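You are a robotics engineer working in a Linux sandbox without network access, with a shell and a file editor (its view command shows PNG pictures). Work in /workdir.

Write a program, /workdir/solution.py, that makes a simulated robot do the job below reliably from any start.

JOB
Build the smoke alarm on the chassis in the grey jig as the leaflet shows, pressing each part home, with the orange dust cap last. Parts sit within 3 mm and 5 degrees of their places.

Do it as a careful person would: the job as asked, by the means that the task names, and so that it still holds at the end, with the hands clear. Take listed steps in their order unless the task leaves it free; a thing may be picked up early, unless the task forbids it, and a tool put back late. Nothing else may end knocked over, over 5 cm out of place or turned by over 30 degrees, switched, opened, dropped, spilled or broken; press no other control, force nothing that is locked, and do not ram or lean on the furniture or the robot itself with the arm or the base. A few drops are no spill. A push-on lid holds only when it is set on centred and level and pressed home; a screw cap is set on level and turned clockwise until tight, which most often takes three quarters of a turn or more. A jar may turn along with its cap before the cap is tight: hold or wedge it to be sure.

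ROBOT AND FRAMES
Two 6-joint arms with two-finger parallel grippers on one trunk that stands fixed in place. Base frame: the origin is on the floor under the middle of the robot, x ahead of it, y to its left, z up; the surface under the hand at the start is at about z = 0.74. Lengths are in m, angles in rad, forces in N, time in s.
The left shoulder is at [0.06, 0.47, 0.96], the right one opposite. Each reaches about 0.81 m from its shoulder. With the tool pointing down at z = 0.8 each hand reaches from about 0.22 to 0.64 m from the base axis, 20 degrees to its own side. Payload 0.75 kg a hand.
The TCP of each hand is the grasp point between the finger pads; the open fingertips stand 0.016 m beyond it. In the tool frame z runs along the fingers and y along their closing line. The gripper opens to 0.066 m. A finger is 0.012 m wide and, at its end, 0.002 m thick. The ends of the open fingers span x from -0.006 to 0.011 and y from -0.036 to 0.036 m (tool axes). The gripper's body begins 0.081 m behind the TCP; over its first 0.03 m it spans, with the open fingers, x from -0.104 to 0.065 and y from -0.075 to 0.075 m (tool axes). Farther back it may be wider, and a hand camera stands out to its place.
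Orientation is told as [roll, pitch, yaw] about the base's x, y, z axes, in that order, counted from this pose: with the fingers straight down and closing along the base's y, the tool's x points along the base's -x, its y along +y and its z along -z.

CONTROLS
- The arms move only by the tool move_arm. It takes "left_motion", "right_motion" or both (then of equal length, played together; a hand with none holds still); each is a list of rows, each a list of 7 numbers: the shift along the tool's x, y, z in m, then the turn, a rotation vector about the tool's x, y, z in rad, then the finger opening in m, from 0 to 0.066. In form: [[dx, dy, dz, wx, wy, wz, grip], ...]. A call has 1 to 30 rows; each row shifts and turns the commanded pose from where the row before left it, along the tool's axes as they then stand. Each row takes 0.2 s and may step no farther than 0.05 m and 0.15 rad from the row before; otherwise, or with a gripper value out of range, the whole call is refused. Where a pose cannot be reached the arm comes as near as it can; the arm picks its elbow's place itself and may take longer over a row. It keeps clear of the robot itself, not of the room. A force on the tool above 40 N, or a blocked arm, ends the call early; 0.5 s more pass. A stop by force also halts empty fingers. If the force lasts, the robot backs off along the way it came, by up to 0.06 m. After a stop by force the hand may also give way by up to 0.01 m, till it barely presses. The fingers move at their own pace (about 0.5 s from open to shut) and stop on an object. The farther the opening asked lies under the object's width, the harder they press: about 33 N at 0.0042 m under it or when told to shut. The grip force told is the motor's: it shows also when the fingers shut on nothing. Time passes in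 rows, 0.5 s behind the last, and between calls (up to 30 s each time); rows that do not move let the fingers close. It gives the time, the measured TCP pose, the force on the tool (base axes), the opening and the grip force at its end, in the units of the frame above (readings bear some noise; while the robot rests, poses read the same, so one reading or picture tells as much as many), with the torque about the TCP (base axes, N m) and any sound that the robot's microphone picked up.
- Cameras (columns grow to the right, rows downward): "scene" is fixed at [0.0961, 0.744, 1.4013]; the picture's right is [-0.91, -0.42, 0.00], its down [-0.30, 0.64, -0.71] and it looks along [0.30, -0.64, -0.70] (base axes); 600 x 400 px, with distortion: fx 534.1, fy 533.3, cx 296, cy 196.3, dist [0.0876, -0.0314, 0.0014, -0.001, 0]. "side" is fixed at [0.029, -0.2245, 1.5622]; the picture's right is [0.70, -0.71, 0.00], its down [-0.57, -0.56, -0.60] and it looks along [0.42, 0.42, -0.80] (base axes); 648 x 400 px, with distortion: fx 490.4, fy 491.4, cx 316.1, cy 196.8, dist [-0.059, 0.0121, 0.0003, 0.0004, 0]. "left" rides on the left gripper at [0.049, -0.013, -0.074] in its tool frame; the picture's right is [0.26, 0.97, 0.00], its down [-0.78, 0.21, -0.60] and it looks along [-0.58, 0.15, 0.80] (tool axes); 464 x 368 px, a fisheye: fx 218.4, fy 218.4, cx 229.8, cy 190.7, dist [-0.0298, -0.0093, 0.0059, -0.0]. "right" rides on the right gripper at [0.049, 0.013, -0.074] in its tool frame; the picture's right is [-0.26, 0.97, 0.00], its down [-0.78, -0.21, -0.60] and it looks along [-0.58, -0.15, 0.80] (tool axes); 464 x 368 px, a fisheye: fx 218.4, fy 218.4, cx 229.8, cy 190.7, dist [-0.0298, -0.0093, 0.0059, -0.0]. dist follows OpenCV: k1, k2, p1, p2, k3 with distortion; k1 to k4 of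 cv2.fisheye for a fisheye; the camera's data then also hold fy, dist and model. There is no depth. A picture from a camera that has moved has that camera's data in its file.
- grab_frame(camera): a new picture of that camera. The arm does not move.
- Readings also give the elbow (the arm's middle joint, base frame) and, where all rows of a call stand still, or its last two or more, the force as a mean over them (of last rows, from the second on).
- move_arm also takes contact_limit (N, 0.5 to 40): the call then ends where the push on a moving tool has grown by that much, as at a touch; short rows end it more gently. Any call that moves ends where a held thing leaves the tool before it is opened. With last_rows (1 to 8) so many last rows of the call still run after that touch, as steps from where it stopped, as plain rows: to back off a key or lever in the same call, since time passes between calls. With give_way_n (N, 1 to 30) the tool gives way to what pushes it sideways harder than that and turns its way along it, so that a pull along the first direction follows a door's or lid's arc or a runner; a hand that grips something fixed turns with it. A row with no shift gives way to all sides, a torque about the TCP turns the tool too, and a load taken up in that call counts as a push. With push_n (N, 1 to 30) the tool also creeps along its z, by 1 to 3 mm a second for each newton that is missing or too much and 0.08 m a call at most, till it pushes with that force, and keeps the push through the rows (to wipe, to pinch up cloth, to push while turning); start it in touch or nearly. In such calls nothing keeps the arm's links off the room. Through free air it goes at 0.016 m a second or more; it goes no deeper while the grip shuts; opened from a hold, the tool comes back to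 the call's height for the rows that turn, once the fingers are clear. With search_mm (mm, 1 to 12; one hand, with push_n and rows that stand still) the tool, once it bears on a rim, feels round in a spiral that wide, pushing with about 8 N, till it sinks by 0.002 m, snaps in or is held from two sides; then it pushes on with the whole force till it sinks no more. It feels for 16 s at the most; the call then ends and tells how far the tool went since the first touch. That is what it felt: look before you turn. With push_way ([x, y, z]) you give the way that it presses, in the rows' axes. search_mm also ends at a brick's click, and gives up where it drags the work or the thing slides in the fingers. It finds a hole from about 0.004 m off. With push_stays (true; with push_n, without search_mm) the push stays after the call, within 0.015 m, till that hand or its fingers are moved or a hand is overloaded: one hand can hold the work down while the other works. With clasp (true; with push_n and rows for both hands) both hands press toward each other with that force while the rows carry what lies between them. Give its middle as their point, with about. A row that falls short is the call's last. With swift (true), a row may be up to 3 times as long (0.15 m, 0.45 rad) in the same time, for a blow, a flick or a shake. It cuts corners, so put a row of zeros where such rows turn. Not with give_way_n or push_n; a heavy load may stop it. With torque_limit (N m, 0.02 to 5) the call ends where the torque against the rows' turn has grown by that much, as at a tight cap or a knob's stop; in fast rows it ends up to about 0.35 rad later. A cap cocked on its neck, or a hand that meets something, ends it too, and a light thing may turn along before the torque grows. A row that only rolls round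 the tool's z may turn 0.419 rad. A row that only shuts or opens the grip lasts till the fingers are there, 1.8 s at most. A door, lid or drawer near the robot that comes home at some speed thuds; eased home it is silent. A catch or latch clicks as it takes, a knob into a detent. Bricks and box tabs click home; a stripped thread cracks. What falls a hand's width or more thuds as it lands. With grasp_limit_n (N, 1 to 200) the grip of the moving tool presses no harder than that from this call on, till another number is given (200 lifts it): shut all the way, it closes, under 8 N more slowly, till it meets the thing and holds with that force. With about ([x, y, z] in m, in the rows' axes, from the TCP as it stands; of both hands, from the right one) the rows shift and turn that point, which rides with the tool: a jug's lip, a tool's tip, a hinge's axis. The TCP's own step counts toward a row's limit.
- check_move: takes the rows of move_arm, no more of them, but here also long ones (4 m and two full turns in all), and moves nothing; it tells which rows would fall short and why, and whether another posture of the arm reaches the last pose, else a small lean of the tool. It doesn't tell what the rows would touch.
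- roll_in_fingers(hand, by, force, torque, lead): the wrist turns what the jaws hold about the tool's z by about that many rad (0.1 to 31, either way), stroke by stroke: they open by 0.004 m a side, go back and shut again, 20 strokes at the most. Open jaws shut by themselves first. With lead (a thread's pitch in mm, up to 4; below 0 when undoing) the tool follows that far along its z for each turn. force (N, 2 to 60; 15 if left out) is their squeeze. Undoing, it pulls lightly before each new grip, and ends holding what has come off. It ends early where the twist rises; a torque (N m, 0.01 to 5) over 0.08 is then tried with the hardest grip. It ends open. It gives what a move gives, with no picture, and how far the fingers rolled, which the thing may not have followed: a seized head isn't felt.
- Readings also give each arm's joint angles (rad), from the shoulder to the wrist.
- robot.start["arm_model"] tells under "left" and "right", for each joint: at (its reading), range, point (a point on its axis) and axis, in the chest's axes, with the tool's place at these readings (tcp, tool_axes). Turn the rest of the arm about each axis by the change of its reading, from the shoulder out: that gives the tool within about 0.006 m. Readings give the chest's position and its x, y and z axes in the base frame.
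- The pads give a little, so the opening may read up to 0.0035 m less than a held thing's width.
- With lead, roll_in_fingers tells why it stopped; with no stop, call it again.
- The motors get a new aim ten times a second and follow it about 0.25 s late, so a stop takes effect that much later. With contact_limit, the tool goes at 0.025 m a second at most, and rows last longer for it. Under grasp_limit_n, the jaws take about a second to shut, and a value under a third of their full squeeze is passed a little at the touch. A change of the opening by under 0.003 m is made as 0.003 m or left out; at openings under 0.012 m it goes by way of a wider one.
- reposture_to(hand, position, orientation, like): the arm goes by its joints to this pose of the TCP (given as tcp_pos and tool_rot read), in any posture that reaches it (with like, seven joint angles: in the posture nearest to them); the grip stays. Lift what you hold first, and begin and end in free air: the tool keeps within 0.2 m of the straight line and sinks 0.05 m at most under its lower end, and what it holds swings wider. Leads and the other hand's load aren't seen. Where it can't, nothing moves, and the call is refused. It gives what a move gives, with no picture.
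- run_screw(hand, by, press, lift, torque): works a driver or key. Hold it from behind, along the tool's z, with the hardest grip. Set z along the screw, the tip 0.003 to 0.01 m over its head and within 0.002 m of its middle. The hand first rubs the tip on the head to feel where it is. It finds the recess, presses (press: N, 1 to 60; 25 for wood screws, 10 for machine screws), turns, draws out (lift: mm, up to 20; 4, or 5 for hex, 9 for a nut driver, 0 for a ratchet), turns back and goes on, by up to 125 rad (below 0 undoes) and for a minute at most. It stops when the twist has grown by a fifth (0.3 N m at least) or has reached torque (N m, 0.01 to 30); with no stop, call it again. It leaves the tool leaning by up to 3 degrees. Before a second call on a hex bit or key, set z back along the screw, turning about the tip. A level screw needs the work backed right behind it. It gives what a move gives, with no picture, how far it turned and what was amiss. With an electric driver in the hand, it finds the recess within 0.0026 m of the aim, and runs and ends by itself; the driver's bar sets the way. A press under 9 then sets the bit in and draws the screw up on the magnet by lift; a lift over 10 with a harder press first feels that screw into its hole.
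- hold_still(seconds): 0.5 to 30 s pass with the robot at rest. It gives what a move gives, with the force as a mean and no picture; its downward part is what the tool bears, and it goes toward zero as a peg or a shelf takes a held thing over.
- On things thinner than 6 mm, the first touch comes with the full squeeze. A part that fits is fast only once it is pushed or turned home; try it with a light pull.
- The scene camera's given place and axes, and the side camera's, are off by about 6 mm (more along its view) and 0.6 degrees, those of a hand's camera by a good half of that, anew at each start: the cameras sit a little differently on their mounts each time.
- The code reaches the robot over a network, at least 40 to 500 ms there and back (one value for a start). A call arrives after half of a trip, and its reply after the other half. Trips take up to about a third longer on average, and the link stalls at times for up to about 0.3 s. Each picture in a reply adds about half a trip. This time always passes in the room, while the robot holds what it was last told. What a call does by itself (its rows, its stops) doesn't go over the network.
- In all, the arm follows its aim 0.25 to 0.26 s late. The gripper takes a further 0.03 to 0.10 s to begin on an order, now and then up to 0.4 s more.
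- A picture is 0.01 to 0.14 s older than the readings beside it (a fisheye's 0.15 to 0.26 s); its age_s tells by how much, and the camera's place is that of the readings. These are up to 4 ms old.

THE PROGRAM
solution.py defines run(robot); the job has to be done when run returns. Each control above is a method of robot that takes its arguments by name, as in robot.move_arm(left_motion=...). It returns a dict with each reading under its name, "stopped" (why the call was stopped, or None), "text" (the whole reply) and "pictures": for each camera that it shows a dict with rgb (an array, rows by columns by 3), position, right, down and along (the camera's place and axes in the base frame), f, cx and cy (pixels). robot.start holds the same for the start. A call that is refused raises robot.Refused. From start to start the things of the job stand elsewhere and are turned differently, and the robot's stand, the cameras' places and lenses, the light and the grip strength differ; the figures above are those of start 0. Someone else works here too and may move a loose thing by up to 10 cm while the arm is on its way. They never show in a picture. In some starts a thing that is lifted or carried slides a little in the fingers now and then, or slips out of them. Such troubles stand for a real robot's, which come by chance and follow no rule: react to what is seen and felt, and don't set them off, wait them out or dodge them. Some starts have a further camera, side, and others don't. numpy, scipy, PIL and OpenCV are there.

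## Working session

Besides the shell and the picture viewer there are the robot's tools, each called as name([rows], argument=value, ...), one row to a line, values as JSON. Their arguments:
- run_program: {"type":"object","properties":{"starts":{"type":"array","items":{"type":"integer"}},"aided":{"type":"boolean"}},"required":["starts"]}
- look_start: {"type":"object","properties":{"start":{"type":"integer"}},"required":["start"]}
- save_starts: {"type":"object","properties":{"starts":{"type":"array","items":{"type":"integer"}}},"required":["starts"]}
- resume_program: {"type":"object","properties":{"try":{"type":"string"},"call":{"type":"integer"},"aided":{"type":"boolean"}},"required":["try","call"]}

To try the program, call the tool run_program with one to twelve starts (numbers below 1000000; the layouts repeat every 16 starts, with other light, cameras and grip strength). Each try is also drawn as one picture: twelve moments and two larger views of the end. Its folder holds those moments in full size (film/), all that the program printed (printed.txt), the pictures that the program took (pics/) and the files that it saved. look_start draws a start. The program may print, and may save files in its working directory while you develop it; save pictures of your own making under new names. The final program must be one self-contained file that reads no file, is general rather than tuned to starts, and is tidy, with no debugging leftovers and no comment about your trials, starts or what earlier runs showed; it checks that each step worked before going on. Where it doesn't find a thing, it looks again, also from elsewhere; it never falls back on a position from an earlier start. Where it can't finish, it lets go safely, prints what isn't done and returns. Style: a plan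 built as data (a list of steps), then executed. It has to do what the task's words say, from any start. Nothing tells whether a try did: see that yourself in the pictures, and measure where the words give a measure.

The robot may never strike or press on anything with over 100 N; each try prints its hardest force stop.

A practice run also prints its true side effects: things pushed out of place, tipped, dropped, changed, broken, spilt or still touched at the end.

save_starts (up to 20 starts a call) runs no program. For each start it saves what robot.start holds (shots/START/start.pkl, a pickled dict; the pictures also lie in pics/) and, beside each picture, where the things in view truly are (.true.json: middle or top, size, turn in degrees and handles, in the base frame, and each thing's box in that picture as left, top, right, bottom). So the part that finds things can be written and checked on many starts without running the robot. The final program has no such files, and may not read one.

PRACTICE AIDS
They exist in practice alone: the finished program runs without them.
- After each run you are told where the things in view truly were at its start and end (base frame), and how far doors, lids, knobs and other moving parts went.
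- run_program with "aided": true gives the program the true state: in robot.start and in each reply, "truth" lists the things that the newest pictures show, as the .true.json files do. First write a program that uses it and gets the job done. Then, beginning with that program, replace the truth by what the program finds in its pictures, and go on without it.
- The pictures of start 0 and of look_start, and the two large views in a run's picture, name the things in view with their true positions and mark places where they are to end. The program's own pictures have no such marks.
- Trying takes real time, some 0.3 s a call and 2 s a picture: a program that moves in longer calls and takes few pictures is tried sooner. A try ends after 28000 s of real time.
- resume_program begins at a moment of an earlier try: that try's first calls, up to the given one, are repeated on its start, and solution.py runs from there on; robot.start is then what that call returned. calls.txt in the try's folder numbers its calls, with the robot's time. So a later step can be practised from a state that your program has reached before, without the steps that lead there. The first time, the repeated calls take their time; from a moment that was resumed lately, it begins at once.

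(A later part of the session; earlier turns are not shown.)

```bash
cd /workdir && wc -l src/*.py && cat src/a_geometry.py src/b_vision.py
```

```text
   152 src/a_geometry.py
   421 src/b_vision.py
   178 src/c_models.py
   219 src/d_world.py
   257 src/e_hand.py
   154 src/f_planner.py
   118 src/g_survey.py
    93 src/h_bench.py
   161 src/i_scout.py
   363 src/j_fitter.py
  2116 total
import contextlib
import functools
import itertools
from dataclasses import dataclass, field

import cv2
import numpy as np
from scipy.spatial import ConvexHull
from scipy.spatial.transform import Rotation

cv2.setNumThreads(1)

# ---------------------------------------------------------------- geometry

MM = 1e-3
DEG = np.pi / 180
UP = np.array([0.0, 0.0, 1.0])
DOWN = np.diag([-1.0, 1.0, -1.0])
TABLE = 0.74
OPEN = 0.066


def turn(axis, angle):
    """Rotation about one coordinate axis; takes arrays of angles too."""
    angle = np.asarray(angle, float)
    i, j = (axis + 1) % 3, (axis + 2) % 3
    R = np.zeros(angle.shape + (3, 3))
    R[..., axis, axis] = 1
    R[..., i, i] = R[..., j, j] = np.cos(angle)
    R[..., j, i] = np.sin(angle)
    R[..., i, j] = -np.sin(angle)
    return R


def rx(angle):
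    return turn(0, angle)


def ry(angle):
    return turn(1, angle)


def rz(angle):
    return turn(2, angle)


def expm(vector):
    return cv2.Rodrigues(np.asarray(vector, float))[0]


def logm(R):
    return Rotation.from_matrix(R).as_rotvec()


def norm(vector):
    return np.linalg.norm(vector, axis=-1)


def angle_between(a, b):
    return np.arctan2(norm(np.cross(a, b)), np.dot(a, b))


def swing(a, b):
    """The smallest rotation that takes direction a to direction b."""
    axis = np.cross(a, b)
    if norm(axis) < 1e-9:
        axis = np.cross(a, [0.6, 0.48, 0.64])
    return expm(axis / norm(axis) * angle_between(a, b))


def frame(R=np.eye(3), p=(0, 0, 0)):
    R, p = np.asarray(R), np.asarray(p)
    T = np.zeros(np.broadcast_shapes(R.shape[:-2], p.shape[:-1]) + (4, 4))
    T[..., :3, :3], T[..., :3, 3], T[..., 3, 3] = R, p, 1
    return T


def inv(T):
    return frame(T[:3, :3].T, -T[:3, :3].T @ T[:3, 3])


def apply(T, points):
    return np.asarray(points) @ T[:3, :3].T + T[:3, 3]


def shifted(T, by):
    return frame(p=by) @ T


def raised(T, by):
    return shifted(T, by * UP)


def moved(T, step, pivot):
    """T after a step of three shifts and three turns about the pivot."""
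    R = expm(step[3:])
    return frame(R, pivot + step[:3] - R @ pivot) @ T


def step_to(T, origin, pivot):
    """The step about the pivot that takes origin to T."""
    D = T @ inv(origin)
    return np.r_[apply(D, pivot) - pivot, logm(D[:3, :3])]


def spread(metres, degrees):
    """Covariance of a pose from one or three deviations of place and of turn."""
    return np.diag(np.r_[np.ones(3) * metres, np.ones(3) * degrees * DEG] ** 2)


# ---------------------------------------------------------------- kinematics

SIDE = {"left": -1, "right": 1}
UPPER_ARM = np.array([0.05955, 0.0, 0.3])
FOREARM = 0.3
WRIST_TO_TCP = 0.1997
WRIST_AXES = np.array([[0.0, 0, 1], [0, 1, 0], [-1, 0, 0]])


def shoulder(side):
    return np.array([0.06, -SIDE[side] * 0.47, 0.96])


def forward(side, q):
    """The TCP for joint angles: waist, shoulder, elbow, forearm, wrist, roll."""
    upper = rz(q[0]) @ ry(q[1])
    fore = upper @ ry(q[2] - np.pi / 2)
    R = fore @ rx(q[3]) @ ry(q[4]) @ rx(q[5]) @ WRIST_AXES
    return frame(R, shoulder(side) + upper @ UPPER_ARM + FOREARM * fore[:, 0] + WRIST_TO_TCP * R[:, 2])


def inverse(side, T, longest=1.0):
    """Joint angles for one or many TCP poses, and the wrist's distance from the shoulder."""
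    wrist = T[..., :3, 3] - WRIST_TO_TCP * T[..., :3, 2] - shoulder(side)
    reach, upper, crook = np.minimum(norm(wrist), longest), norm(UPPER_ARM), np.arctan2(UPPER_ARM[0], UPPER_ARM[2])
    lift = np.arccos(np.clip((upper ** 2 + reach ** 2 - FOREARM ** 2) / (2 * upper * reach), -1, 1))
    bend = np.arccos(np.clip((upper ** 2 + FOREARM ** 2 - reach ** 2) / (2 * upper * FOREARM), -1, 1))
    waist = np.arctan2(wrist[..., 1], wrist[..., 0])
    pitch = np.arccos(wrist[..., 2] / norm(wrist)) - lift - crook
    elbow = np.pi - bend + crook
    M = np.swapaxes(rz(waist) @ ry(pitch + elbow - np.pi / 2), -1, -2) @ T[..., :3, :3] @ WRIST_AXES.T
    return np.stack([waist, pitch, elbow, np.arctan2(M[..., 1, 0], -M[..., 2, 0]),
                     np.arccos(np.clip(M[..., 0, 0], -1, 1)), np.arctan2(M[..., 0, 1], M[..., 0, 2])], -1), reach


def jacobian(pose_at, at, pivot):
    """Steps about the pivot for a unit change of each argument of pose_at."""
    base, columns = inv(pose_at(at)), []
    for nudge in np.eye(len(at)) * 1e-6:
        D = pose_at(at + nudge) @ base
        columns.append(np.r_[apply(D, pivot) - pivot, D[2, 1], D[0, 2], D[1, 0]] / 1e-6)
    return np.array(columns).T
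from a_geometry import *  # dev

# ---------------------------------------------------------------- cameras and drawing


class Lens:
    """Projection of one camera."""

    def __init__(self, picture):
        self.fisheye = picture.get("model") == "fisheye"
        self.focal = np.array([picture["f"], picture.get("fy", picture["f"])])
        self.centre = np.array([picture["cx"], picture["cy"]])
        self.k = np.r_[picture.get("dist", []), np.zeros(5)]
        self.size = picture["rgb"].shape[1::-1]
        self.grids = {}
        self.clear = self.rays(1)[2] > (np.cos(1.07) if self.fisheye else 0)

    def distort(self, xy):
        k, x, y = self.k, xy[..., 0], xy[..., 1]
        r2 = np.minimum(x * x + y * y, 3 if self.fisheye else 1)
        if self.fisheye:
            return xy * (1 + r2 * (k[0] + r2 * (k[1] + r2 * (k[2] + r2 * k[3]))))[..., None]
        scale = 1 + r2 * (k[0] + r2 * (k[1] + r2 * k[4]))
        return np.stack([x * scale + 2 * k[2] * x * y + k[3] * (r2 + 2 * x * x),
                         y * scale + 2 * k[3] * x * y + k[2] * (r2 + 2 * y * y)], -1)

    def project(self, X):
        r = norm(X[..., :2]) + 1e-12
        scale = np.arctan2(r, X[..., 2]) / r if self.fisheye else 1 / np.maximum(X[..., 2], 1e-3)
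        return self.centre + self.focal * self.distort(X[..., :2] * scale[..., None])

    def unproject(self, pixels):
        xy = seen = (pixels - self.centre) / self.focal
        for _ in range(6):
            xy = xy + seen - self.distort(xy)
        r = norm(xy)[..., None] + 1e-12
        angle = r if self.fisheye else np.arctan(r)
        return np.concatenate([xy / r * np.sin(angle), np.cos(angle)], -1)

    def rays(self, fine):
        """Ray directions, fine by fine to a pixel."""
        if fine not in self.grids:
            grid = np.meshgrid(*[(np.arange(n * fine) + 0.5) / fine - 0.5 for n in self.size])
            self.grids[fine] = np.ascontiguousarray(self.unproject(np.stack(grid, -1)).transpose(2, 0, 1), np.float32)
        return self.grids[fine]

    def window(self, X, margin, within=None):
        """Pixel box round the points, or None if they are out of view."""
        x0, y0, x1, y1 = within or (0, 0, *self.size)
        pixels = self.project(X)
        low = np.floor(pixels.min(0) - margin).astype(int)
        high = np.ceil(pixels.max(0) + margin + 1).astype(int)
        box = max(low[0], x0), max(low[1], y0), min(high[0], x1), min(high[1], y1)
        return box if box[2] > box[0] and box[3] > box[1] else None

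    def flow(self, X, pivot):
        """Pixel motion of points for each part of a step about the pivot."""
        pixels = self.project(X)
        shift = np.stack([(self.project(X + 1e-5 * axis) - pixels) / 1e-5 for axis in np.eye(3)], -1)
        return np.concatenate([shift, np.cross((X - pivot)[:, None], shift)], -1)


class Convex:
    """A convex solid from its corners in mm."""

    def __init__(self, corners, colour):
        corners = np.array(corners, float) * MM
        planes = ConvexHull(corners).equations
        planes = planes[np.unique(planes.round(4) + 0.0, axis=0, return_index=True)[1]]
        self.normals, self.offsets = planes[:, :3].astype(np.float32), -planes[:, 3]
        self.colours = [colour] * len(planes)
        self.points = np.unique(((corners[:, None] + corners) / 2).reshape(-1, 3), axis=0)

    def hits(self, eye, rays):
        gap = (self.offsets - self.normals @ eye).astype(np.float32)
        front = np.flatnonzero(gap < 0)
        if len(front):
            nearness = self.normals @ rays / gap[:, None]
            entry = nearness[front].min(0)
            hit = np.flatnonzero(entry > np.maximum(nearness[gap >= 0].max(0), 0))
            face = front[nearness[:, hit][front].argmin(0)]
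            yield hit, 1 / entry[hit], face, self.normals[face].T


class Lathe:
    """A profile of (r, z) in mm turned about z, solid on its left, with one colour a segment."""

    def __init__(self, profile, colours, at=(0, 0, 0), R=np.eye(3), holes=(), arc=None):
        self.profile = np.array(profile, np.float32) * MM
        self.colours = colours if isinstance(colours, list) else [colours] * (len(profile) - 1)
        self.at, self.R, self.holes, self.arc = np.array(at) * MM, R, np.array(holes) * MM, arc
        angles = np.arange(16) * np.pi / 8 if arc is None else np.linspace(-arc, arc, 5)
        ring = [(r * np.cos(a), r * np.sin(a), z) for a in angles for r, z in self.profile]
        self.points = np.unique(np.array(ring) @ R.T + self.at, axis=0)

    def hits(self, eye, rays):
        ex, ey, ez = (self.R.T @ (eye - self.at)).astype(np.float32)
        dx, dy, dz = self.R.T.astype(np.float32) @ rays
        aa, bb, cc = dx * dx + dy * dy, ex * dx + ey * dy, ex * ex + ey * ey
        for face, ((r0, z0), (r1, z1)) in enumerate(zip(self.profile, self.profile[1:])):
            if z0 == z1:
                if (ez - z0) * (r0 - r1) <= 0:
                    continue
                t = (z0 - ez) / dz
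                level, low, high = cc + t * (2 * bb + t * aa), min(r0, r1) ** 2, max(r0, r1) ** 2
            else:
                slope = (r1 - r0) / (z1 - z0)
                e = r0 + slope * (ez - z0)
                a, b = aa - slope * slope * dz * dz, bb - slope * e * dz
                t = (-b - np.sign(z1 - z0) * np.sqrt(b * b - a * (cc - e * e))) / a
                level, low, high = ez + t * dz, min(z0, z1), max(z0, z1)
            hit = np.flatnonzero((t > 0) & (level >= low) & (level <= high))
            t = t[hit]
            x, y = ex + t * dx[hit], ey + t * dy[hit]
            keep = np.abs(np.arctan2(y, x)) < self.arc if self.arc else np.ones(len(hit), bool)
            for hx, hy, radius in self.holes:
                keep &= np.hypot(x - hx, y - hy) > radius
            hit, t, x, y = hit[keep], t[keep], x[keep], y[keep]
            length = np.hypot(r1 - r0, z1 - z0)
            out = (z1 - z0) / length / (np.hypot(x, y) + 1e-9)
            normals = np.stack([x * out, y * out, np.full(len(hit), (r0 - r1) / length)])
            yield hit, t, np.full(len(hit), face), self.R @ normals


class Canvas:
    """Depth, face and shade of solids drawn into a window of a picture."""

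    def __init__(self, view, window, fine, under=None):
        self.view, self.window, self.fine = view, window, fine
        shape = (window[3] - window[1]) * fine, (window[2] - window[0]) * fine
        self.depth = under.depth.copy() if under else np.full(shape, 9, np.float32)
        self.face = under.face.copy() if under else np.zeros(shape, np.int32)
        self.shade = under.shade.copy() if under else np.ones(shape, np.float32)
        self.colours = list(under.colours) if under else [(0, 0, 0)]

    def draw(self, bodies):
        """Bodies are pairs of solids and their pose in the camera's frame."""
        lens, fine, (x0, y0) = self.view.lens, self.fine, self.window[:2]
        index = np.arange(self.depth.size).reshape(self.depth.shape)
        depth, face, shade = self.depth.ravel(), self.face.ravel(), self.shade.ravel()
        for solids, T in bodies:
            back = inv(T)
            light = back[:3, :3] @ self.view.up
            for solid in solids:
                first = len(self.colours)
                self.colours += solid.colours
                box = lens.window(apply(T, solid.points), 2, self.window)
                if box is None:
                    continue
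                a, b, c, d = np.array(box) * fine
                rays = back[:3, :3].astype(np.float32) @ lens.rays(fine)[:, b:d, a:c].reshape(3, -1)
                cells = index[b - y0 * fine:d - y0 * fine, a - x0 * fine:c - x0 * fine].ravel()
                with np.errstate(divide="ignore", invalid="ignore"):
                    for hit, t, faces, normals in solid.hits(back[:3, 3], rays):
                        nearer = t < depth[cells[hit]]
                        at = cells[hit][nearer]
                        depth[at], face[at] = t[nearer], first + faces[nearer]
                        shade[at] = np.maximum(0.62 + 0.38 * light @ normals[:, nearer], 0.4)
        return self

    def crop(self, image):
        x0, y0, x1, y1 = self.window
        return image[y0:y1, x0:x1]

    def sample(self, layer):
        return layer[self.fine // 2::self.fine, self.fine // 2::self.fine]

    def soften(self, layer):
        """A finely drawn layer as the lens would show it."""
        if self.fine > 1:
            layer = cv2.resize(layer, None, fx=1 / self.fine, fy=1 / self.fine, interpolation=cv2.INTER_AREA)
        return blur(layer, SHARPNESS)

    def dyed(self, ground):
        """The faces' colours. A plain number stands for metal that mirrors that share of its surroundings."""
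        return np.array([np.multiply(c, ground) if np.isscalar(c) else c for c in self.colours], np.float32)

    def image(self, colours):
        return self.soften(np.take(colours, self.face, axis=0) * self.shade[..., None])

    def light(self, colours):
        return self.soften(np.take(linear(colours), self.face, axis=0) * self.shade[..., None] ** GAMMA)

    def cover(self, first=1):
        return self.soften((self.face >= first).astype(np.float32))


SHARPNESS = 0.7
GAMMA = 2.2


def blur(image, sigma):
    return cv2.GaussianBlur(image, (0, 0), sigma)


def band(image, sigma):
    return blur(image, sigma) - blur(image, 2.5 * sigma + 2.5)


def linear(image):
    return (image / 100) ** GAMMA


def contrast(light, sigma):
    """Band-passed light, scaled like grey levels. Edges stay in place however soft the lens is."""
    level = blur(light, 2.5 * sigma + 2.5)
    return (blur(light, sigma) - level) * (100 / GAMMA) * (level + 0.02) ** (1 / GAMMA - 1)


def slopes(image):
    gx, gy = cv2.Scharr(image, -1, 1, 0, scale=1 / 32), cv2.Scharr(image, -1, 0, 1, scale=1 / 32)
    return gx, gy, (gx * gx + gy * gy).sum(-1)


def disc(radius):
    return cv2.getStructuringElement(cv2.MORPH_ELLIPSE, (2 * int(radius) + 1,) * 2)


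def points_of(solids):
    return np.vstack([solid.points for solid in solids])


# ---------------------------------------------------------------- matching models to pictures

COARSE = (2.5, 5, 0.002)
MEDIUM = (1.2, 3, 0.02)
FINE = (0.5, 2, 0.2)


@dataclass
class Fit:
    """A model's pose in a camera's frame, what the picture tells of it, and how well it matches."""
    pose: np.ndarray
    information: np.ndarray = field(default_factory=lambda: np.zeros((6, 6)))
    edges: float = 0.0
    colour: float = 0.0
    outline: float = 0.0
    hue: float = 0.0
    pull: np.ndarray = None

    @property
    def score(self):
        return max(self.edges, 0) * max(self.colour, 0)

    @property
    def proof(self):
        """A stricter score, for telling what a thing is."""
        return self.score * self.outline * self.hue


class Matcher:
    """Fits one model to a picture, with other models in front of it and behind it."""

    def __init__(self, view, solids, middle, pose, others, margin, axis):
        self.view, self.solids, self.middle, self.axis = view, solids, middle, axis
        self.points = points_of(solids)
        window = view.lens.window(apply(pose, self.points), margin)
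        self.visible = (window is not None and min(window[2] - window[0], window[3] - window[1]) > 12
                        and view.lens.clear[window[1]:window[3], window[0]:window[2]].any())
        if self.visible:
            fine = 1 if (window[2] - window[0]) * (window[3] - window[1]) > 22000 else 2
            self.behind = Canvas(view, window, fine).draw(others)
            self.first = len(self.behind.colours)
            self.real = self.behind.crop(view.rgb).astype(np.float32)
            self.light = linear(self.real)
            self.valid = self.behind.crop(view.lens.clear)
            self.inside = cv2.erode(self.valid.astype(np.uint8), np.ones((7, 7)), borderValue=0) > 0

    def drawn(self, pose):
        return Canvas(self.view, self.behind.window, self.behind.fine, self.behind).draw([(self.solids, pose)])

    def backdrop(self, cover, reach):
        """The picture with everything that is modelled painted over from its surroundings."""
        free = (cv2.dilate(cover, disc(reach - 1)) < 0.03) & self.valid
        weight = free.astype(np.float32)
        kept = self.real * weight[..., None]
        mean = kept.sum((0, 1)) / weight.sum() if free.any() else self.real.mean((0, 1))
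        sigma = 1 + 0.6 * reach
        filled = (blur(kept, sigma) + 1e-4 * mean) / (blur(weight, sigma) + 1e-4)[..., None]
        return np.where(free[..., None], self.real, filled)

    def paint(self, canvas, reach, freedom):
        """The light that the picture should show, with each face's colour adapted to it."""
        cover = canvas.cover()
        self.ground = self.backdrop(cover, reach)
        ground = self.ground * (1 - cover)[..., None]
        rest = (self.real - ground) * self.valid[..., None]
        colours = canvas.dyed(np.median(self.ground[self.valid], 0))
        image = canvas.image(colours) * self.valid[..., None]
        gain = (rest * image).sum((0, 1)) / ((image * image).sum((0, 1)) + 1e-3)
        gain = np.clip(np.clip(gain, 0.85 * gain.mean(), 1.15 * gain.mean()), 0.5, 1.7)
        self.nominal = colours = colours * gain
        image *= gain
        faces, shade = canvas.sample(canvas.face).ravel(), (canvas.sample(canvas.shade) * self.valid).ravel()
        area = np.bincount(faces, shade * shade, len(colours))[:, None]
        for again in (True, False):
            missing = blur(rest - image, SHARPNESS).reshape(-1, 3)
            pull = np.stack([np.bincount(faces, channel * shade, len(colours)) for channel in missing.T], 1)
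            change = (pull + (self.nominal - colours) / freedom) / (area + 1 / freedom)
            colours = np.clip(colours + change, 0, 400).astype(np.float32)
            colours[0] = 0
            if again:
                image = canvas.image(colours) * self.valid[..., None]
        self.adapted = colours
        return self.lit(canvas)

    def lit(self, canvas):
        light = linear(self.ground) * (1 - canvas.cover())[..., None] + canvas.light(self.adapted)
        return np.where(self.valid[..., None], np.maximum(light, 0), self.light)

    def slide(self, pose, reach):
        """Shifts the model across the picture to where it matches best."""
        lens = self.view.lens
        window = lens.window(apply(pose, self.points), 6)
        if window is None:
            return pose, 0.0
        canvas = Canvas(self.view, window, 1).draw([(self.solids, pose)])
        shown = (canvas.face > 0) & canvas.crop(lens.clear)
        if shown.sum() < 10:
            return pose, 0.0
        x0, y0, x1, y1 = self.behind.window
        hidden = self.behind.sample(self.behind.depth) < np.median(canvas.depth[shown]) - 0.01
        usable = cv2.erode((self.valid & ~hidden).astype(np.uint8), np.ones((5, 5)))
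        if not usable.any():
            return pose, 0.0
        ground = np.median(self.real[usable > 0], 0)
        picture = np.zeros((lens.size[1] + 2 * reach, lens.size[0] + 2 * reach, 3), np.float32)
        picture[y0 + reach:y1 + reach, x0 + reach:x1 + reach] = (
            band(np.where(usable[..., None] > 0, self.real, ground), 1.0) * usable[..., None])
        picture = picture[window[1]:window[3] + 2 * reach, window[0]:window[2] + 2 * reach]
        near = cv2.dilate(shown.astype(np.float32), np.ones((7, 7)))
        model = canvas.image(canvas.dyed(ground)) + ground * (1 - canvas.cover())[..., None]
        model = band(model, 1.0) * near[..., None]
        power = (model * model).sum() + 1e-3
        energy = np.maximum(cv2.matchTemplate((picture * picture).sum(-1), near, cv2.TM_CCORR), 0)
        match = cv2.matchTemplate(picture, model, cv2.TM_CCORR) / np.sqrt(power * (energy + 0.1 * power))
        best = np.array(np.unravel_index(match.argmax(), match.shape)[::-1]) - reach
        pixel = np.argwhere(shown).mean(0)[::-1] + window[:2]
        before, after = lens.unproject(np.array([pixel, pixel + best]))
        return shifted(pose, (after - before) * np.median(canvas.depth[shown])), float(match.max())

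    def in_front(self, canvas, reach):
        """The pixels that have the model as the nearest thing within reach, and the model's depth there."""
        depth, mine = canvas.sample(canvas.depth), canvas.sample(canvas.face) >= self.first
        own, other = (cv2.erode(np.where(mask, depth, 9).astype(np.float32), disc(reach)) for mask in (mine, ~mine))
        return own < other, np.where(mine & (depth < own + 0.004), depth, own)

    def align(self, pose, expected, covariance, levels):
        """Moves the model until its edges lie on those of the picture."""
        lens, fit = self.view.lens, Fit(pose)
        corner, prior, pivot = self.behind.window[:2], np.linalg.inv(covariance), apply(expected, self.middle)
        levels, repeats = list(levels), 6
        while levels:
            sigma, reach, freedom = levels[0]
            start = pose
            canvas = self.drawn(start)
            model, real = contrast(self.paint(canvas, reach, freedom), sigma), contrast(self.light, sigma)
            gx, gy, strength = slopes(model)
            foreign = slopes(contrast(self.lit(self.behind), sigma))[2] * (1 - canvas.cover(self.first)) ** 2
            front, depth = self.in_front(canvas, 2 + 1.3 * sigma)
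            v, u = np.nonzero(front & self.inside & (strength > (1 + sigma) ** -2 + 4 * foreign))
            if len(u) < 12:
                return Fit(pose)
            stride = max(1, len(u) // 3000)
            v, u = v[::stride], u[::stride]
            X = (lens.rays(1)[:, v + corner[1], u + corner[0]] * depth[v, u]).T.astype(float)
            flow = lens.flow(X, pivot)
            if self.axis is not None:
                axis = start[:3, :3] @ self.axis
                flow[..., 3:] -= (flow[..., 3:] @ axis)[..., None] * axis
            J = gx[v, u][:, :, None] * flow[:, None, 0] + gy[v, u][:, :, None] * flow[:, None, 1]
            wanted = model[v, u]
            for _ in range(6):
                pixels = (lens.project(apply(pose @ inv(start), X)) - corner).astype(np.float32)
                seen = cv2.remap(real, pixels[:, :1], pixels[:, 1:], cv2.INTER_LINEAR, None, cv2.BORDER_REPLICATE)[:, 0]
                error = ((seen - wanted) ** 2).sum(1)
                noise = np.median(error) + 1
                weight = stride / (1 + error / (4 * noise + 0.5 * strength[v, u])) / (13 * noise * (1 + sigma) ** 2)
                weighted = (J * weight[:, None, None]).reshape(-1, 6).T
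                information = weighted @ J.reshape(-1, 6)
                pull = weighted @ (wanted - seen).ravel() - prior @ step_to(pose, expected, pivot)
                step = np.linalg.solve(information + prior, pull)
                pose = moved(pose, step, pivot)
                if np.abs(flow[::10] @ step).max() < 0.03:
                    break
            fit = Fit(pose, information, likeness(seen, wanted))
            if repeats and np.percentile(norm(pixels - np.c_[u, v]), 90) > 0.2 + 0.6 * sigma:
                repeats -= 1
            else:
                levels.pop(0)
        fit.outline, (fit.colour, fit.hue) = self.outline_match(canvas), self.colour_match(canvas)
        return fit

    def outline_match(self, canvas):
        """The share of the model's free outline along which the picture has an edge."""
        nx, ny, steep = slopes(np.dstack([canvas.cover(self.first)] * 3))
        gx, gy, strength = slopes(tone(blur(self.real, 0.7)))
        along = 3 * ((gx * nx + gy * ny) ** 2).sum(-1) / (steep + 1e-6) / (strength + 0.025 ** 2)
        weight = steep * self.inside * self.in_front(canvas, 2)[0]
        return float((along * weight).sum() / (weight.sum() + 1e-6))

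    def colour_match(self, canvas):
        """How well the model's own colours explain what differs from a picture without it, and how well its hues do."""
        mine = (canvas.cover(self.first) > 0.5) & self.valid
        if not mine.any():
            return 0.0, 0.0
        without = self.behind.image(self.adapted) + self.ground * (1 - self.behind.cover())[..., None]
        model = canvas.image(self.nominal) + self.ground * (1 - canvas.cover())[..., None]
        seen, wanted = (self.real - without)[mine], (model - without)[mine]
        strength = min(1.0, 1.5 * np.linalg.norm(seen) / (np.linalg.norm(wanted) + 1e-6))
        a, b = (np.maximum(blur(image, 1.0)[mine], 0) + 10 for image in (self.real, model))
        off_hue = norm(a / norm(a)[:, None] - b / norm(b)[:, None]).mean()
        return likeness(seen, wanted) * strength, float(np.exp(-(off_hue / 0.3) ** 2))


def tone(image):
    return np.log(image.astype(np.float32) + 25)


def likeness(a, b):
    return float((a * b).sum() / np.sqrt((a * a).sum() * (b * b).sum() + 1e-6))
```

```bash
cd /workdir && cat src/c_models.py src/d_world.py
```

```text
from b_vision import *  # dev

# ---------------------------------------------------------------- the things of the job, in mm

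WHITE, GREY, DARK, BLACK = (175, 172, 182), (66, 68, 72), (48, 50, 54), (30, 31, 35)
RED, ORANGE, YELLOW, BRASS = (145, 28, 28), (185, 90, 38), (170, 138, 36), (165, 125, 30)
GREEN, BLUE, STEEL = (38, 82, 55), (42, 72, 142), (170, 170, 170)
WOOD, PINK = (165, 148, 108), (170, 122, 140)


def prism(outline, z0, z1, colour):
    return Convex([(x, y, z) for x, y in outline for z in (z0, z1)], colour)


def block(x, y, width, depth, z0, z1, colour):
    return prism([(x + i * width / 2, y + j * depth / 2) for i in (-1, 1) for j in (-1, 1)], z0, z1, colour)


def rod(x, y, radius, z0, z1, colour):
    return Lathe([(0, z0), (radius, z0), (radius, z1), (0, z1)], colour, (x, y, 0))


def tube(x, y, inner, outer, z0, z1, colour):
    return Lathe([(inner, z0), (outer, z0), (outer, z1), (inner, z1), (inner, z0)], colour, (x, y, 0))


def chassis_solids():
    return [
        block(0, 0, 124.9, 114.9, 0, 7.8, GREY), block(0, 0, 164, 24.3, 0, 4, GREY),
        rod(-72.2, 0, 4.3, 4, 6.5, STEEL), rod(72.2, 0, 4.3, 4, 6.5, STEEL),
        Lathe([(50.5, 14.3), (50.5, 17.4), (47, 17.4), (47, 23.8), (44.1, 23.8), (44.1, 17.9), (0, 17.9)], WHITE),
        *[block(x, 0, 4.1, 40, 17, 20.6, WHITE) for x in (-32, 0, 28)],
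        *[block(x, 29.75, 5.4, 2.7, 17, 23.7, WHITE) for x in (-21, 15)],
        Lathe([(3.1, 17), (3.1, 24.2), (0.8, 26.9), (0, 26.9)], WHITE, (34.5, 22.4, 0)),
        tube(-19.55, -33.85, 3.4, 5, 17, 29.2, [DARK, DARK, GREY, (22, 22, 24)]),
        tube(19.55, -33.85, 3.4, 5, 17, 29.2, [RED, RED, (165, 40, 38), (65, 10, 10)]),
        *[rod(x, -33.85, 3.4, 17.9, 18.4, BLACK) for x in (-19.55, 19.55)],
        block(0, -48.85, 3.7, 3.7, 14.3, 17.6, RED)]


def board_solids():
    outline = [(-39.9, -17.4), (-39.9, 17.2), (-31.7, 27.6), (22.3, 27.6), (40.2, 10.2), (40.2, -17.4),
               (32.1, -27.6), (-31.8, -27.6)]
    chips = [(-13.8, 23.5, 5.7, 2.7), (8.2, 24, 7.8, 2.5), (-11.8, -23.7, 8.5, 4), (4.1, -24.1, 3.5, 2.8),
             (14.1, -23.1, 4.6, 4.8)]
    solids = [prism(outline, 0, 1.6, GREEN), tube(0, 0, 17.7, 19.5, 1, 3.4, BLACK),
              tube(30.6, 0, 8.5, 9.6, 1, 5.4, BLACK), block(-30.5, 0, 12.1, 36.8, 1, 2.7, DARK),
              block(-30.5, 19.1, 10.5, 0.9, 1, 14.7, RED), block(-30.5, -19.1, 10.5, 0.9, 1, 14.7, STEEL)]
    solids += [block(-30.5 + x, y, 2.2, 3.5, 1, 7.9, BLACK) for x in (-9.9, 9.9) for y in (-11, 11)]
    solids += [block(*chip, 1, 3.8, DARK) for chip in chips]
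    for y, colour in ((-6.8, YELLOW), (6.8, BLUE)):
        for side in (-1, 1):
            solids += [block(side * 7, y, 1.6, 11.6, 1, 5.5, colour), block(0, y + side * 5, 12.4, 1.6, 1, 5.5, colour)]
    return solids


def optic_solids(colour):
    return [block(0, 0, 12, 8, 0, 16, colour),
            Lathe([(0, -4.1), (2.1, -4.1), (2.1, 4.1), (0, 4.1)], (18, 18, 20), (0, 0, 11), rx(np.pi / 2))]


def cover_solids():
    holes = [(-19.7, -33.8, 5.4), (19.5, -33.8, 4)]
    return [
        Lathe([(50.5, 0), (50.5, 24.6), (48.7, 27.7), (23.8, 29.7)], WHITE, holes=holes),
        Lathe([(23.8, 29.7), (23.8, 47.4), (21.7, 49), (0, 49)], WHITE),
        block(0, 0, 33.9, 18.8, 48, 49.1, (130, 45, 48)), block(0, -50.1, 3.8, 1.2, 0.7, 19.8, RED),
        *[block(0, y, 22.8, 4.5, 48, 49.15, (165, 100, 105)) for y in (-3.4, 3.4)],
        *[Lathe([(r, 28), (r, 26.5), (r, 15), (0, 15)], [WHITE, BLACK, BLACK], (x, y, 0)) for x, y, r in holes],
        *[Lathe([(r + 0.6, 29.8), (r - 0.6, 29.8)], BLACK, arc=14 * DEG) for r in (32.9, 36.3, 39.8)]]


def holder_solids():
    shaded = (120, 80, 92)
    solids = [block(0, 0, 124, 236, 0, 6, PINK)]
    solids += [block(x, y, 2.5, 3.5, 6, 15, shaded) for x in (21, 41) for y in (18, 39)]
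    for x in (-31, 31):
        solids += [tube(x, -30.5, 3.5, 5.7, 6, 13.8, [shaded, shaded, PINK, DARK]), rod(x, -30.5, 3.5, 6, 6.2, DARK)]
        solids += [block(x + i * 7.7, -87, 2, 13.4, 6, 11, shaded) for i in (-1, 1)]
        solids += [block(x, -87 + i * 5.7, 17.4, 2, 6, 11, shaded) for i in (-1, 1)]
    return solids


def cup_solids(radius, inner, height, colours):
    """A round part that is open at the bottom."""
    return [Lathe([(0, height - 2), (inner, height - 2), (inner, 0), (radius, 0), (radius, height), (0, height)],
                  colours)]


def finger_solids(gap):
    """Both fingers in the hand's frame, whose origin lies between the very tips."""
    pieces = [[(-5, 0, 2), (5, 0, 2), (16.4, -54.1, 18.8), (7.2, -59.4, 20.4), (0, -14.9, 6.6)],
              [(-5, 0, 2), (0, 0, 2), (0.5, -14.9, 6.6), (-24.7, -72.9, 24.7), (-29.7, -70.8, 24)],
              [(16.4, -54.1, 18.8), (24.4, -63.7, 19.8), (24.7, -71, 18.5), (19.9, -76.5, 18.5), (18, -67, 18.5),
               (7.2, -59.4, 18.8)],
              [(-23.7, -72.9, 18.5), (16.8, -72.9, 18.5), (-23.7, -96, 18.5), (16.8, -96, 18.5)]]
    inner = gap / MM / 2 + 0.2
    return [Convex([(x, side * (inner - 0.096 * z + out), z) for x, z, thick in piece for out in (0, thick)],
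                   (30, 29, 29)) for piece in pieces for side in (-1, 1)]


ON_SIDE, ON_BACK, ON_HEAD = np.eye(3)
STANDING = -ON_HEAD
ROUND_RESTS = STANDING, ON_BACK, ON_HEAD
BOX_RESTS = ON_BACK, STANDING, ON_SIDE, ON_HEAD
ROUND = 48


@dataclass
class Pinch:
    """A way to close on a part: along which of its axes, on what width and about which point."""
    axis: int
    width: float
    point: tuple
    thin_walled: bool = False

    def __post_init__(self):
        self.width, self.point = self.width * MM, np.array(self.point) * MM
        self.opening = min(self.width + 16 * MM, OPEN)
        self.squeeze, self.give = (14, 9 * MM) if self.thin_walled else (200, 4.5 * MM)


@dataclass(eq=False)
class Kind:
    """A sort of part: how it looks and rests, and where the fingers take it."""
    name: str
    solids: list
    rests: tuple = (STANDING,)
    pinches: tuple = ()
    symmetry: int = 1

    def __post_init__(self):
        self.round = self.symmetry == ROUND
        self.points = points_of(self.solids)
        self.middle = (self.points.min(0) + self.points.max(0)) / 2
        self.radius = norm(self.points - self.middle).max()
        for pinch in self.pinches:
            pinch.round = pinch.thin_walled or self.round and pinch.axis != 2
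        self.slender = np.ptp(self.points[:, 2]) > 3 * np.ptp(self.points[:, 0])

    def resting(self, down, yaw, place=(0, 0), support=TABLE):
        """The pose with that side down on a level support."""
        R = rz(yaw) @ swing(down, -UP)
        height = ((self.points - self.middle) @ down).max()
        return frame(R, np.r_[place[:2], support + height] - R @ self.middle)

    def alike(self, pose):
        """The poses that are all one to the part."""
        return pose @ frame(rz(np.arange(0, 360, 360 / self.symmetry) * DEG))

    def ways_to_rest(self, place=(0, 0), support=TABLE, step=30):
        yaws = np.arange(0, 360, 15 if self.radius > 0.04 else step) * DEG
        return [self.resting(down, yaw, place, support) for down in self.rests
                for yaw in (yaws[:1] if self.round and down[2] else yaws)]


OPTIC_PINCHES = Pinch(0, 12, (0, -0.8, 10)), Pinch(1, 8, (0, 0, 10.5)), Pinch(2, 16, (0, -0.8, 8))
CHASSIS = Kind("chassis", chassis_solids())
HOLDER = Kind("parts holder", holder_solids())
REST = Kind("board rest", [block(0, 0, 100, 40, 0, 4, PINK)] + [block(x, 0, 8, 40, 4, 14, PINK) for x in (-26, 26)])
BOARD = Kind("circuit board", board_solids(), pinches=(Pinch(1, 39.1, (-30.5, 0, 8)),))
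SENSOR = Kind("yellow sensor", optic_solids(YELLOW), BOX_RESTS, OPTIC_PINCHES, 2)
EMITTER = Kind("blue emitter", optic_solids(BLUE), BOX_RESTS, OPTIC_PINCHES, 2)
CELL = Kind("cell", [Lathe([(0, -16.6), (8, -16.6), (8, 8.3), (8, 15.9), (2.3, 15.9), (2.3, 17), (0, 17)],
                           [(190, 190, 192)] * 2 + [RED] * 2 + [STEEL] * 2)],
            (ON_BACK, STANDING), (Pinch(1, 16, (0, 0, 0)), Pinch(2, 33.6, (0, 0, 0.2))), ROUND)
HORN = Kind("horn", [Lathe([(0, 0), (8, 0), (8, 14), (2, 14), (0, 14)], [BRASS] * 3 + [BLACK])],
            ROUND_RESTS, (Pinch(1, 16, (0, 0, 8.5)), Pinch(2, 14, (0, 0, 7))), ROUND)
CHAMBER = Kind("smoke chamber", cup_solids(17, 15.5, 25.7, [(15, 15, 16)] * 2 + [BLACK, (20, 20, 22), (40, 41, 46)]),
               ROUND_RESTS, (Pinch(1, 34, (0, 0, 16)),), ROUND)
SCREEN = Kind("insect screen", [tube(0, 0, 17.5, 19, 0, 19, [(135,) * 3, 0.95, (135,) * 3, 0.8])],
              (STANDING, ON_BACK), (Pinch(1, 38, (0, 0, 13)),), ROUND)
PIPE = Kind("light pipe", [rod(0, 0, 2.9, 0, 31, (155, 42, 40))],
            (STANDING, ON_BACK), (Pinch(1, 5.8, (0, 0, 21)),), ROUND)
PLUNGER = Kind("test plunger", [Lathe([(0, 0), (3, 0), (3, 12.4), (4.5, 12.4), (4.5, 32), (0, 32)], GREY)],
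               ROUND_RESTS, (Pinch(1, 9, (0, 0, 22)),), ROUND)
COVER = Kind("cover", cover_solids(), pinches=(Pinch(1, 47.6, (0, 0, 39), True),))
CAP = Kind("dust cap", cup_solids(27, 24.5, 20.8, ORANGE), ROUND_RESTS, (Pinch(1, 54, (0, 0, 11), True),), ROUND)
from c_models import *  # dev

# ---------------------------------------------------------------- what is known, and how well


class Belief:
    """One Kalman filter over the errors of the arms and the poses of the things."""

    def __init__(self):
        self.covariance = np.zeros((0, 0))
        self.members = []

    def join(self, member, covariance):
        n, m = len(self.covariance), len(covariance)
        self.covariance = np.pad(self.covariance, (0, m))
        member.slot = slice(n, n + m)
        self.members.append(member)
        self.reset(member, covariance)

    def reset(self, member, covariance):
        self.covariance[member.slot], self.covariance[:, member.slot] = 0, 0
        self.covariance[member.slot, member.slot] = covariance

    def widen(self, member, covariance):
        self.covariance[member.slot, member.slot] += covariance

    def rows(self, *blocks):
        """A measurement's Jacobian from pairs of a member and its block."""
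        J = np.zeros((6, len(self.covariance)))
        for member, part in blocks:
            J[:, member.slot] += part
        return J

    def doubt(self, J):
        return J @ self.covariance @ J.T

    def surprise(self, J, information, pull):
        """The squared distance, in deviations, of a measurement from what was expected."""
        residual = np.linalg.lstsq(information, pull, rcond=1e-9)[0]
        return residual @ np.linalg.solve(np.eye(6) + information @ self.doubt(J), pull)

    def update(self, J, information, pull):
        """Takes in a measurement given as its information and that times its residual."""
        gain = self.covariance @ J.T @ np.linalg.inv(np.eye(6) + information @ self.doubt(J))
        change = gain @ pull
        self.covariance = self.covariance - gain @ information @ J @ self.covariance
        self.covariance = (self.covariance + self.covariance.T) / 2
        for member in self.members:
            member.correct(change[member.slot])


class Thing:
    """A rigid thing. Its pose is in the base frame, or in the camera's frame of the hand that holds it."""

    def __init__(self, belief, kind):
        self.belief, self.kind, self.name = belief, kind, kind.name
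        self.solids = kind.solids
        self.pose = self.holder = None
        self.fitted = self.identified = False
        belief.join(self, spread(0.1, 30))

    @property
    def middle(self):
        return apply(self.pose, self.kind.middle)

    def put(self, pose, covariance, holder=None):
        if self.kind.symmetry == 2 and not holder:
            pose = min(self.kind.alike(pose), key=lambda twin: twin[2, 0] + twin[2, 1])
        self.pose, self.holder = pose, holder
        self.belief.reset(self, covariance)

    def correct(self, change):
        if self.pose is not None:
            self.pose = moved(self.pose, change, self.middle)

    def tie(self, carrier, pose, covariance):
        """Takes the thing as fixed to its carrier, at about that pose."""
        self.put(pose, spread(0.1, 30))
        lever = jacobian(lambda step: moved(carrier.pose, step, carrier.middle), np.zeros(6), self.middle)
        self.belief.update(self.belief.rows((self, np.eye(6)), (carrier, -lever)), np.linalg.inv(covariance), np.zeros(6))

    def world_pose(self):
        return self.holder.camera() @ self.pose if self.holder else self.pose

    def nearest_rest(self):
        """The nearest way of resting: the side that is down, and the rotation that lays it level."""
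        R = self.pose[:3, :3]
        if self.kind.round:
            below = R.T @ -UP
            R = R @ rz(np.arctan2(-below[0], below[1]))
        down = min(self.kind.rests, key=lambda side: (R @ side)[2])
        return down, swing(R @ down, -UP)

    def rest_on(self, supports, limit=14):
        """Takes the thing as level, and as on one of the supports if any are named, if what was seen allows it."""
        down, level = self.nearest_rest()
        bottom = self.middle[2] - ((self.kind.points - self.kind.middle) @ down).max()
        J = self.belief.rows((self, np.eye(6)))
        information = np.diag([0, 0, bool(supports) / (0.3 * MM), 1 / (0.4 * DEG), 1 / (0.4 * DEG), 0]) ** 2
        pulls = [information @ np.r_[0, 0, z - bottom, logm(level)] for z in supports or [bottom]]
        pull = min(pulls, key=lambda pull: self.belief.surprise(J, information, pull))
        trace("rest", self.name, [self.belief.surprise(J, information, p) for p in pulls], (bottom - TABLE) / MM, logm(level) / DEG)  # dev
        if self.belief.surprise(J, information, pull) < limit:
            self.belief.update(J, information, pull)


class View:
    """A picture with its lens and, from a hand's camera, that hand."""
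    lenses = {}

    def __init__(self, picture, hand=None):
        key = picture["f"], picture["cx"], picture["cy"], picture["rgb"].shape
        if key not in View.lenses:
            View.lenses[key] = Lens(picture)
        self.lens, self.rgb, self.hand = View.lenses[key], picture["rgb"], hand
        axes = np.array([picture["right"], picture["down"], picture["along"]]).T
        self.stated = frame(Rotation.from_matrix(axes).as_matrix(), picture["position"])
        if hand:
            self.joints = inverse(hand.side, self.stated @ inv(hand.mount))[0]
            self.fingers = finger_solids(hand.gap)

    @property
    def camera(self):
        return self.hand.camera(self.joints) if self.hand else self.stated

    @property
    def up(self):
        return self.camera[2, :3]

    def sight(self, point):
        return (point - self.camera[:3, 3]) / norm(point - self.camera[:3, 3])

    def sees(self, thing):
        return thing.pose is not None and thing.holder in (None, self.hand)

    def pose_of(self, thing):
        return thing.pose if thing.holder else inv(self.camera) @ thing.pose

    def rows(self, thing):
        """How the thing's pose in this picture depends on what is not known exactly."""
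        if thing.holder:
            return thing.belief.rows((thing, np.eye(6)))
        into_camera = np.kron(np.eye(2), self.camera[:3, :3].T)
        arm = jacobian(lambda errors: self.hand.camera(self.joints, errors), self.hand.errors, thing.middle)
        return thing.belief.rows((thing, into_camera), (self.hand, -into_camera @ arm))

    def matcher(self, thing, pose, others, margin):
        bodies = [(other.solids, self.pose_of(other)) for other in others if other is not thing and self.sees(other)]
        if thing is not self.hand.fingers:
            bodies.append((self.fingers, self.hand.fingers.pose))
        return Matcher(self, thing.solids, thing.kind.middle, pose, bodies, margin, UP if thing.kind.round else None)

    def match(self, thing, others=(), leeway=0):
        """Fits the thing near where it is expected."""
        expected = self.pose_of(thing)
        doubt = thing.belief.doubt(self.rows(thing)) + leeway
        pixels = self.lens.focal[0] / norm(apply(expected, thing.kind.middle)) * np.sqrt(
            np.trace(doubt[:3, :3]) / 2 + np.trace(doubt[3:, 3:]) * thing.kind.radius ** 2 / 4)
        reach = int(min(3 * pixels + 2, 70))
        matcher = self.matcher(thing, expected, others, 12 + reach)
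        if not matcher.visible:
            return Fit(expected)
        start = matcher.slide(expected, reach)[0] if pixels > 5 and not thing.holder else expected
        levels = [COARSE] * int(pixels > 3) + [MEDIUM, FINE]
        covariance = 4 * doubt + spread(0.5 * MM, 0.5)
        fit = matcher.align(start, expected, covariance, levels)
        fit.pull = (fit.information + np.linalg.inv(covariance)) @ step_to(
            fit.pose, expected, apply(expected, thing.kind.middle))
        trace_fit(self, thing, matcher, fit, expected, pixels, others, doubt)  # dev
        return fit

    def evidence(self, thing, fit):
        """A fit as a measurement, trusted no more than the thing's size in the picture warrants."""
        sight = apply(fit.pose, thing.kind.middle)
        distance = norm(sight)
        size = self.lens.focal[0] * thing.kind.radius / distance
        floor = spread(0.0012 * distance, (0.45 / size + 0.002) / DEG)
        floor[:3, :3] += np.outer(sight, sight) * (0.25 / size + 0.003) ** 2
        tilt = (140 if thing.kind.slender else 35) / size ** 2
        floor[3:, 3:] += (np.eye(3) - np.outer(sight, sight) / distance ** 2) * tilt ** 2
        soften = np.linalg.inv(np.eye(6) + fit.information @ floor * (4 if thing is self.hand.held else 1))
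        return self.rows(thing), soften @ fit.information, soften @ fit.pull

    def surprise(self, thing, fit):
        return thing.belief.surprise(*self.evidence(thing, fit))

    def accept(self, thing, fit):
        thing.belief.update(*self.evidence(thing, fit))

    def observe(self, thing, others=(), least=0.45):
        """Refines the thing's pose from this picture; tells whether it was there."""
        fit = self.match(thing, others)
        if fit.score >= least:
            self.accept(thing, fit)
        return fit.score >= least

    def recognise(self, thing, place, others, reach, support=TABLE):
        """The best fit of the thing about a place, in any way that it can rest; upside down is less likely."""
        poses = [inv(self.camera) @ pose for pose in thing.kind.ways_to_rest(place, support)]
        pixels = int(min(reach * self.lens.focal[0] / norm(apply(poses[0], thing.kind.middle)), 90))
        matcher = self.matcher(thing, poses[0], others, 25 + pixels)
        tries = sorted([matcher.slide(pose, pixels) for pose in poses if matcher.visible], key=lambda found: -found[1])
        fits, sides = [Fit(poses[0])], set()
        for rank, (pose, _) in enumerate(tries):
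            side = tuple(np.round(self.up @ pose[:3, :3]))
            if rank > 2 and side in sides:
                continue
            sides.add(side)
            matcher = self.matcher(thing, pose, others, 16)
            if matcher.visible:
                fits.append(matcher.align(pose, pose, spread(6 * MM, 15), [COARSE, MEDIUM, FINE]))
        trace("  recognise", thing.name, [(f.score, f.proof) for f in fits[1:]]); self.fits = fits[1:]  # dev
        return max(fits, key=lambda fit: fit.proof * (0.88 if self.up @ fit.pose[:3, 2] < -0.7 else 1))

    def adopt(self, thing, fit):
        """Takes a fit as all that is known of the thing."""
        thing.put(self.camera @ fit.pose, spread(40 * MM, 12))
        fit.pull = np.zeros(6)
        self.accept(thing, fit)
```

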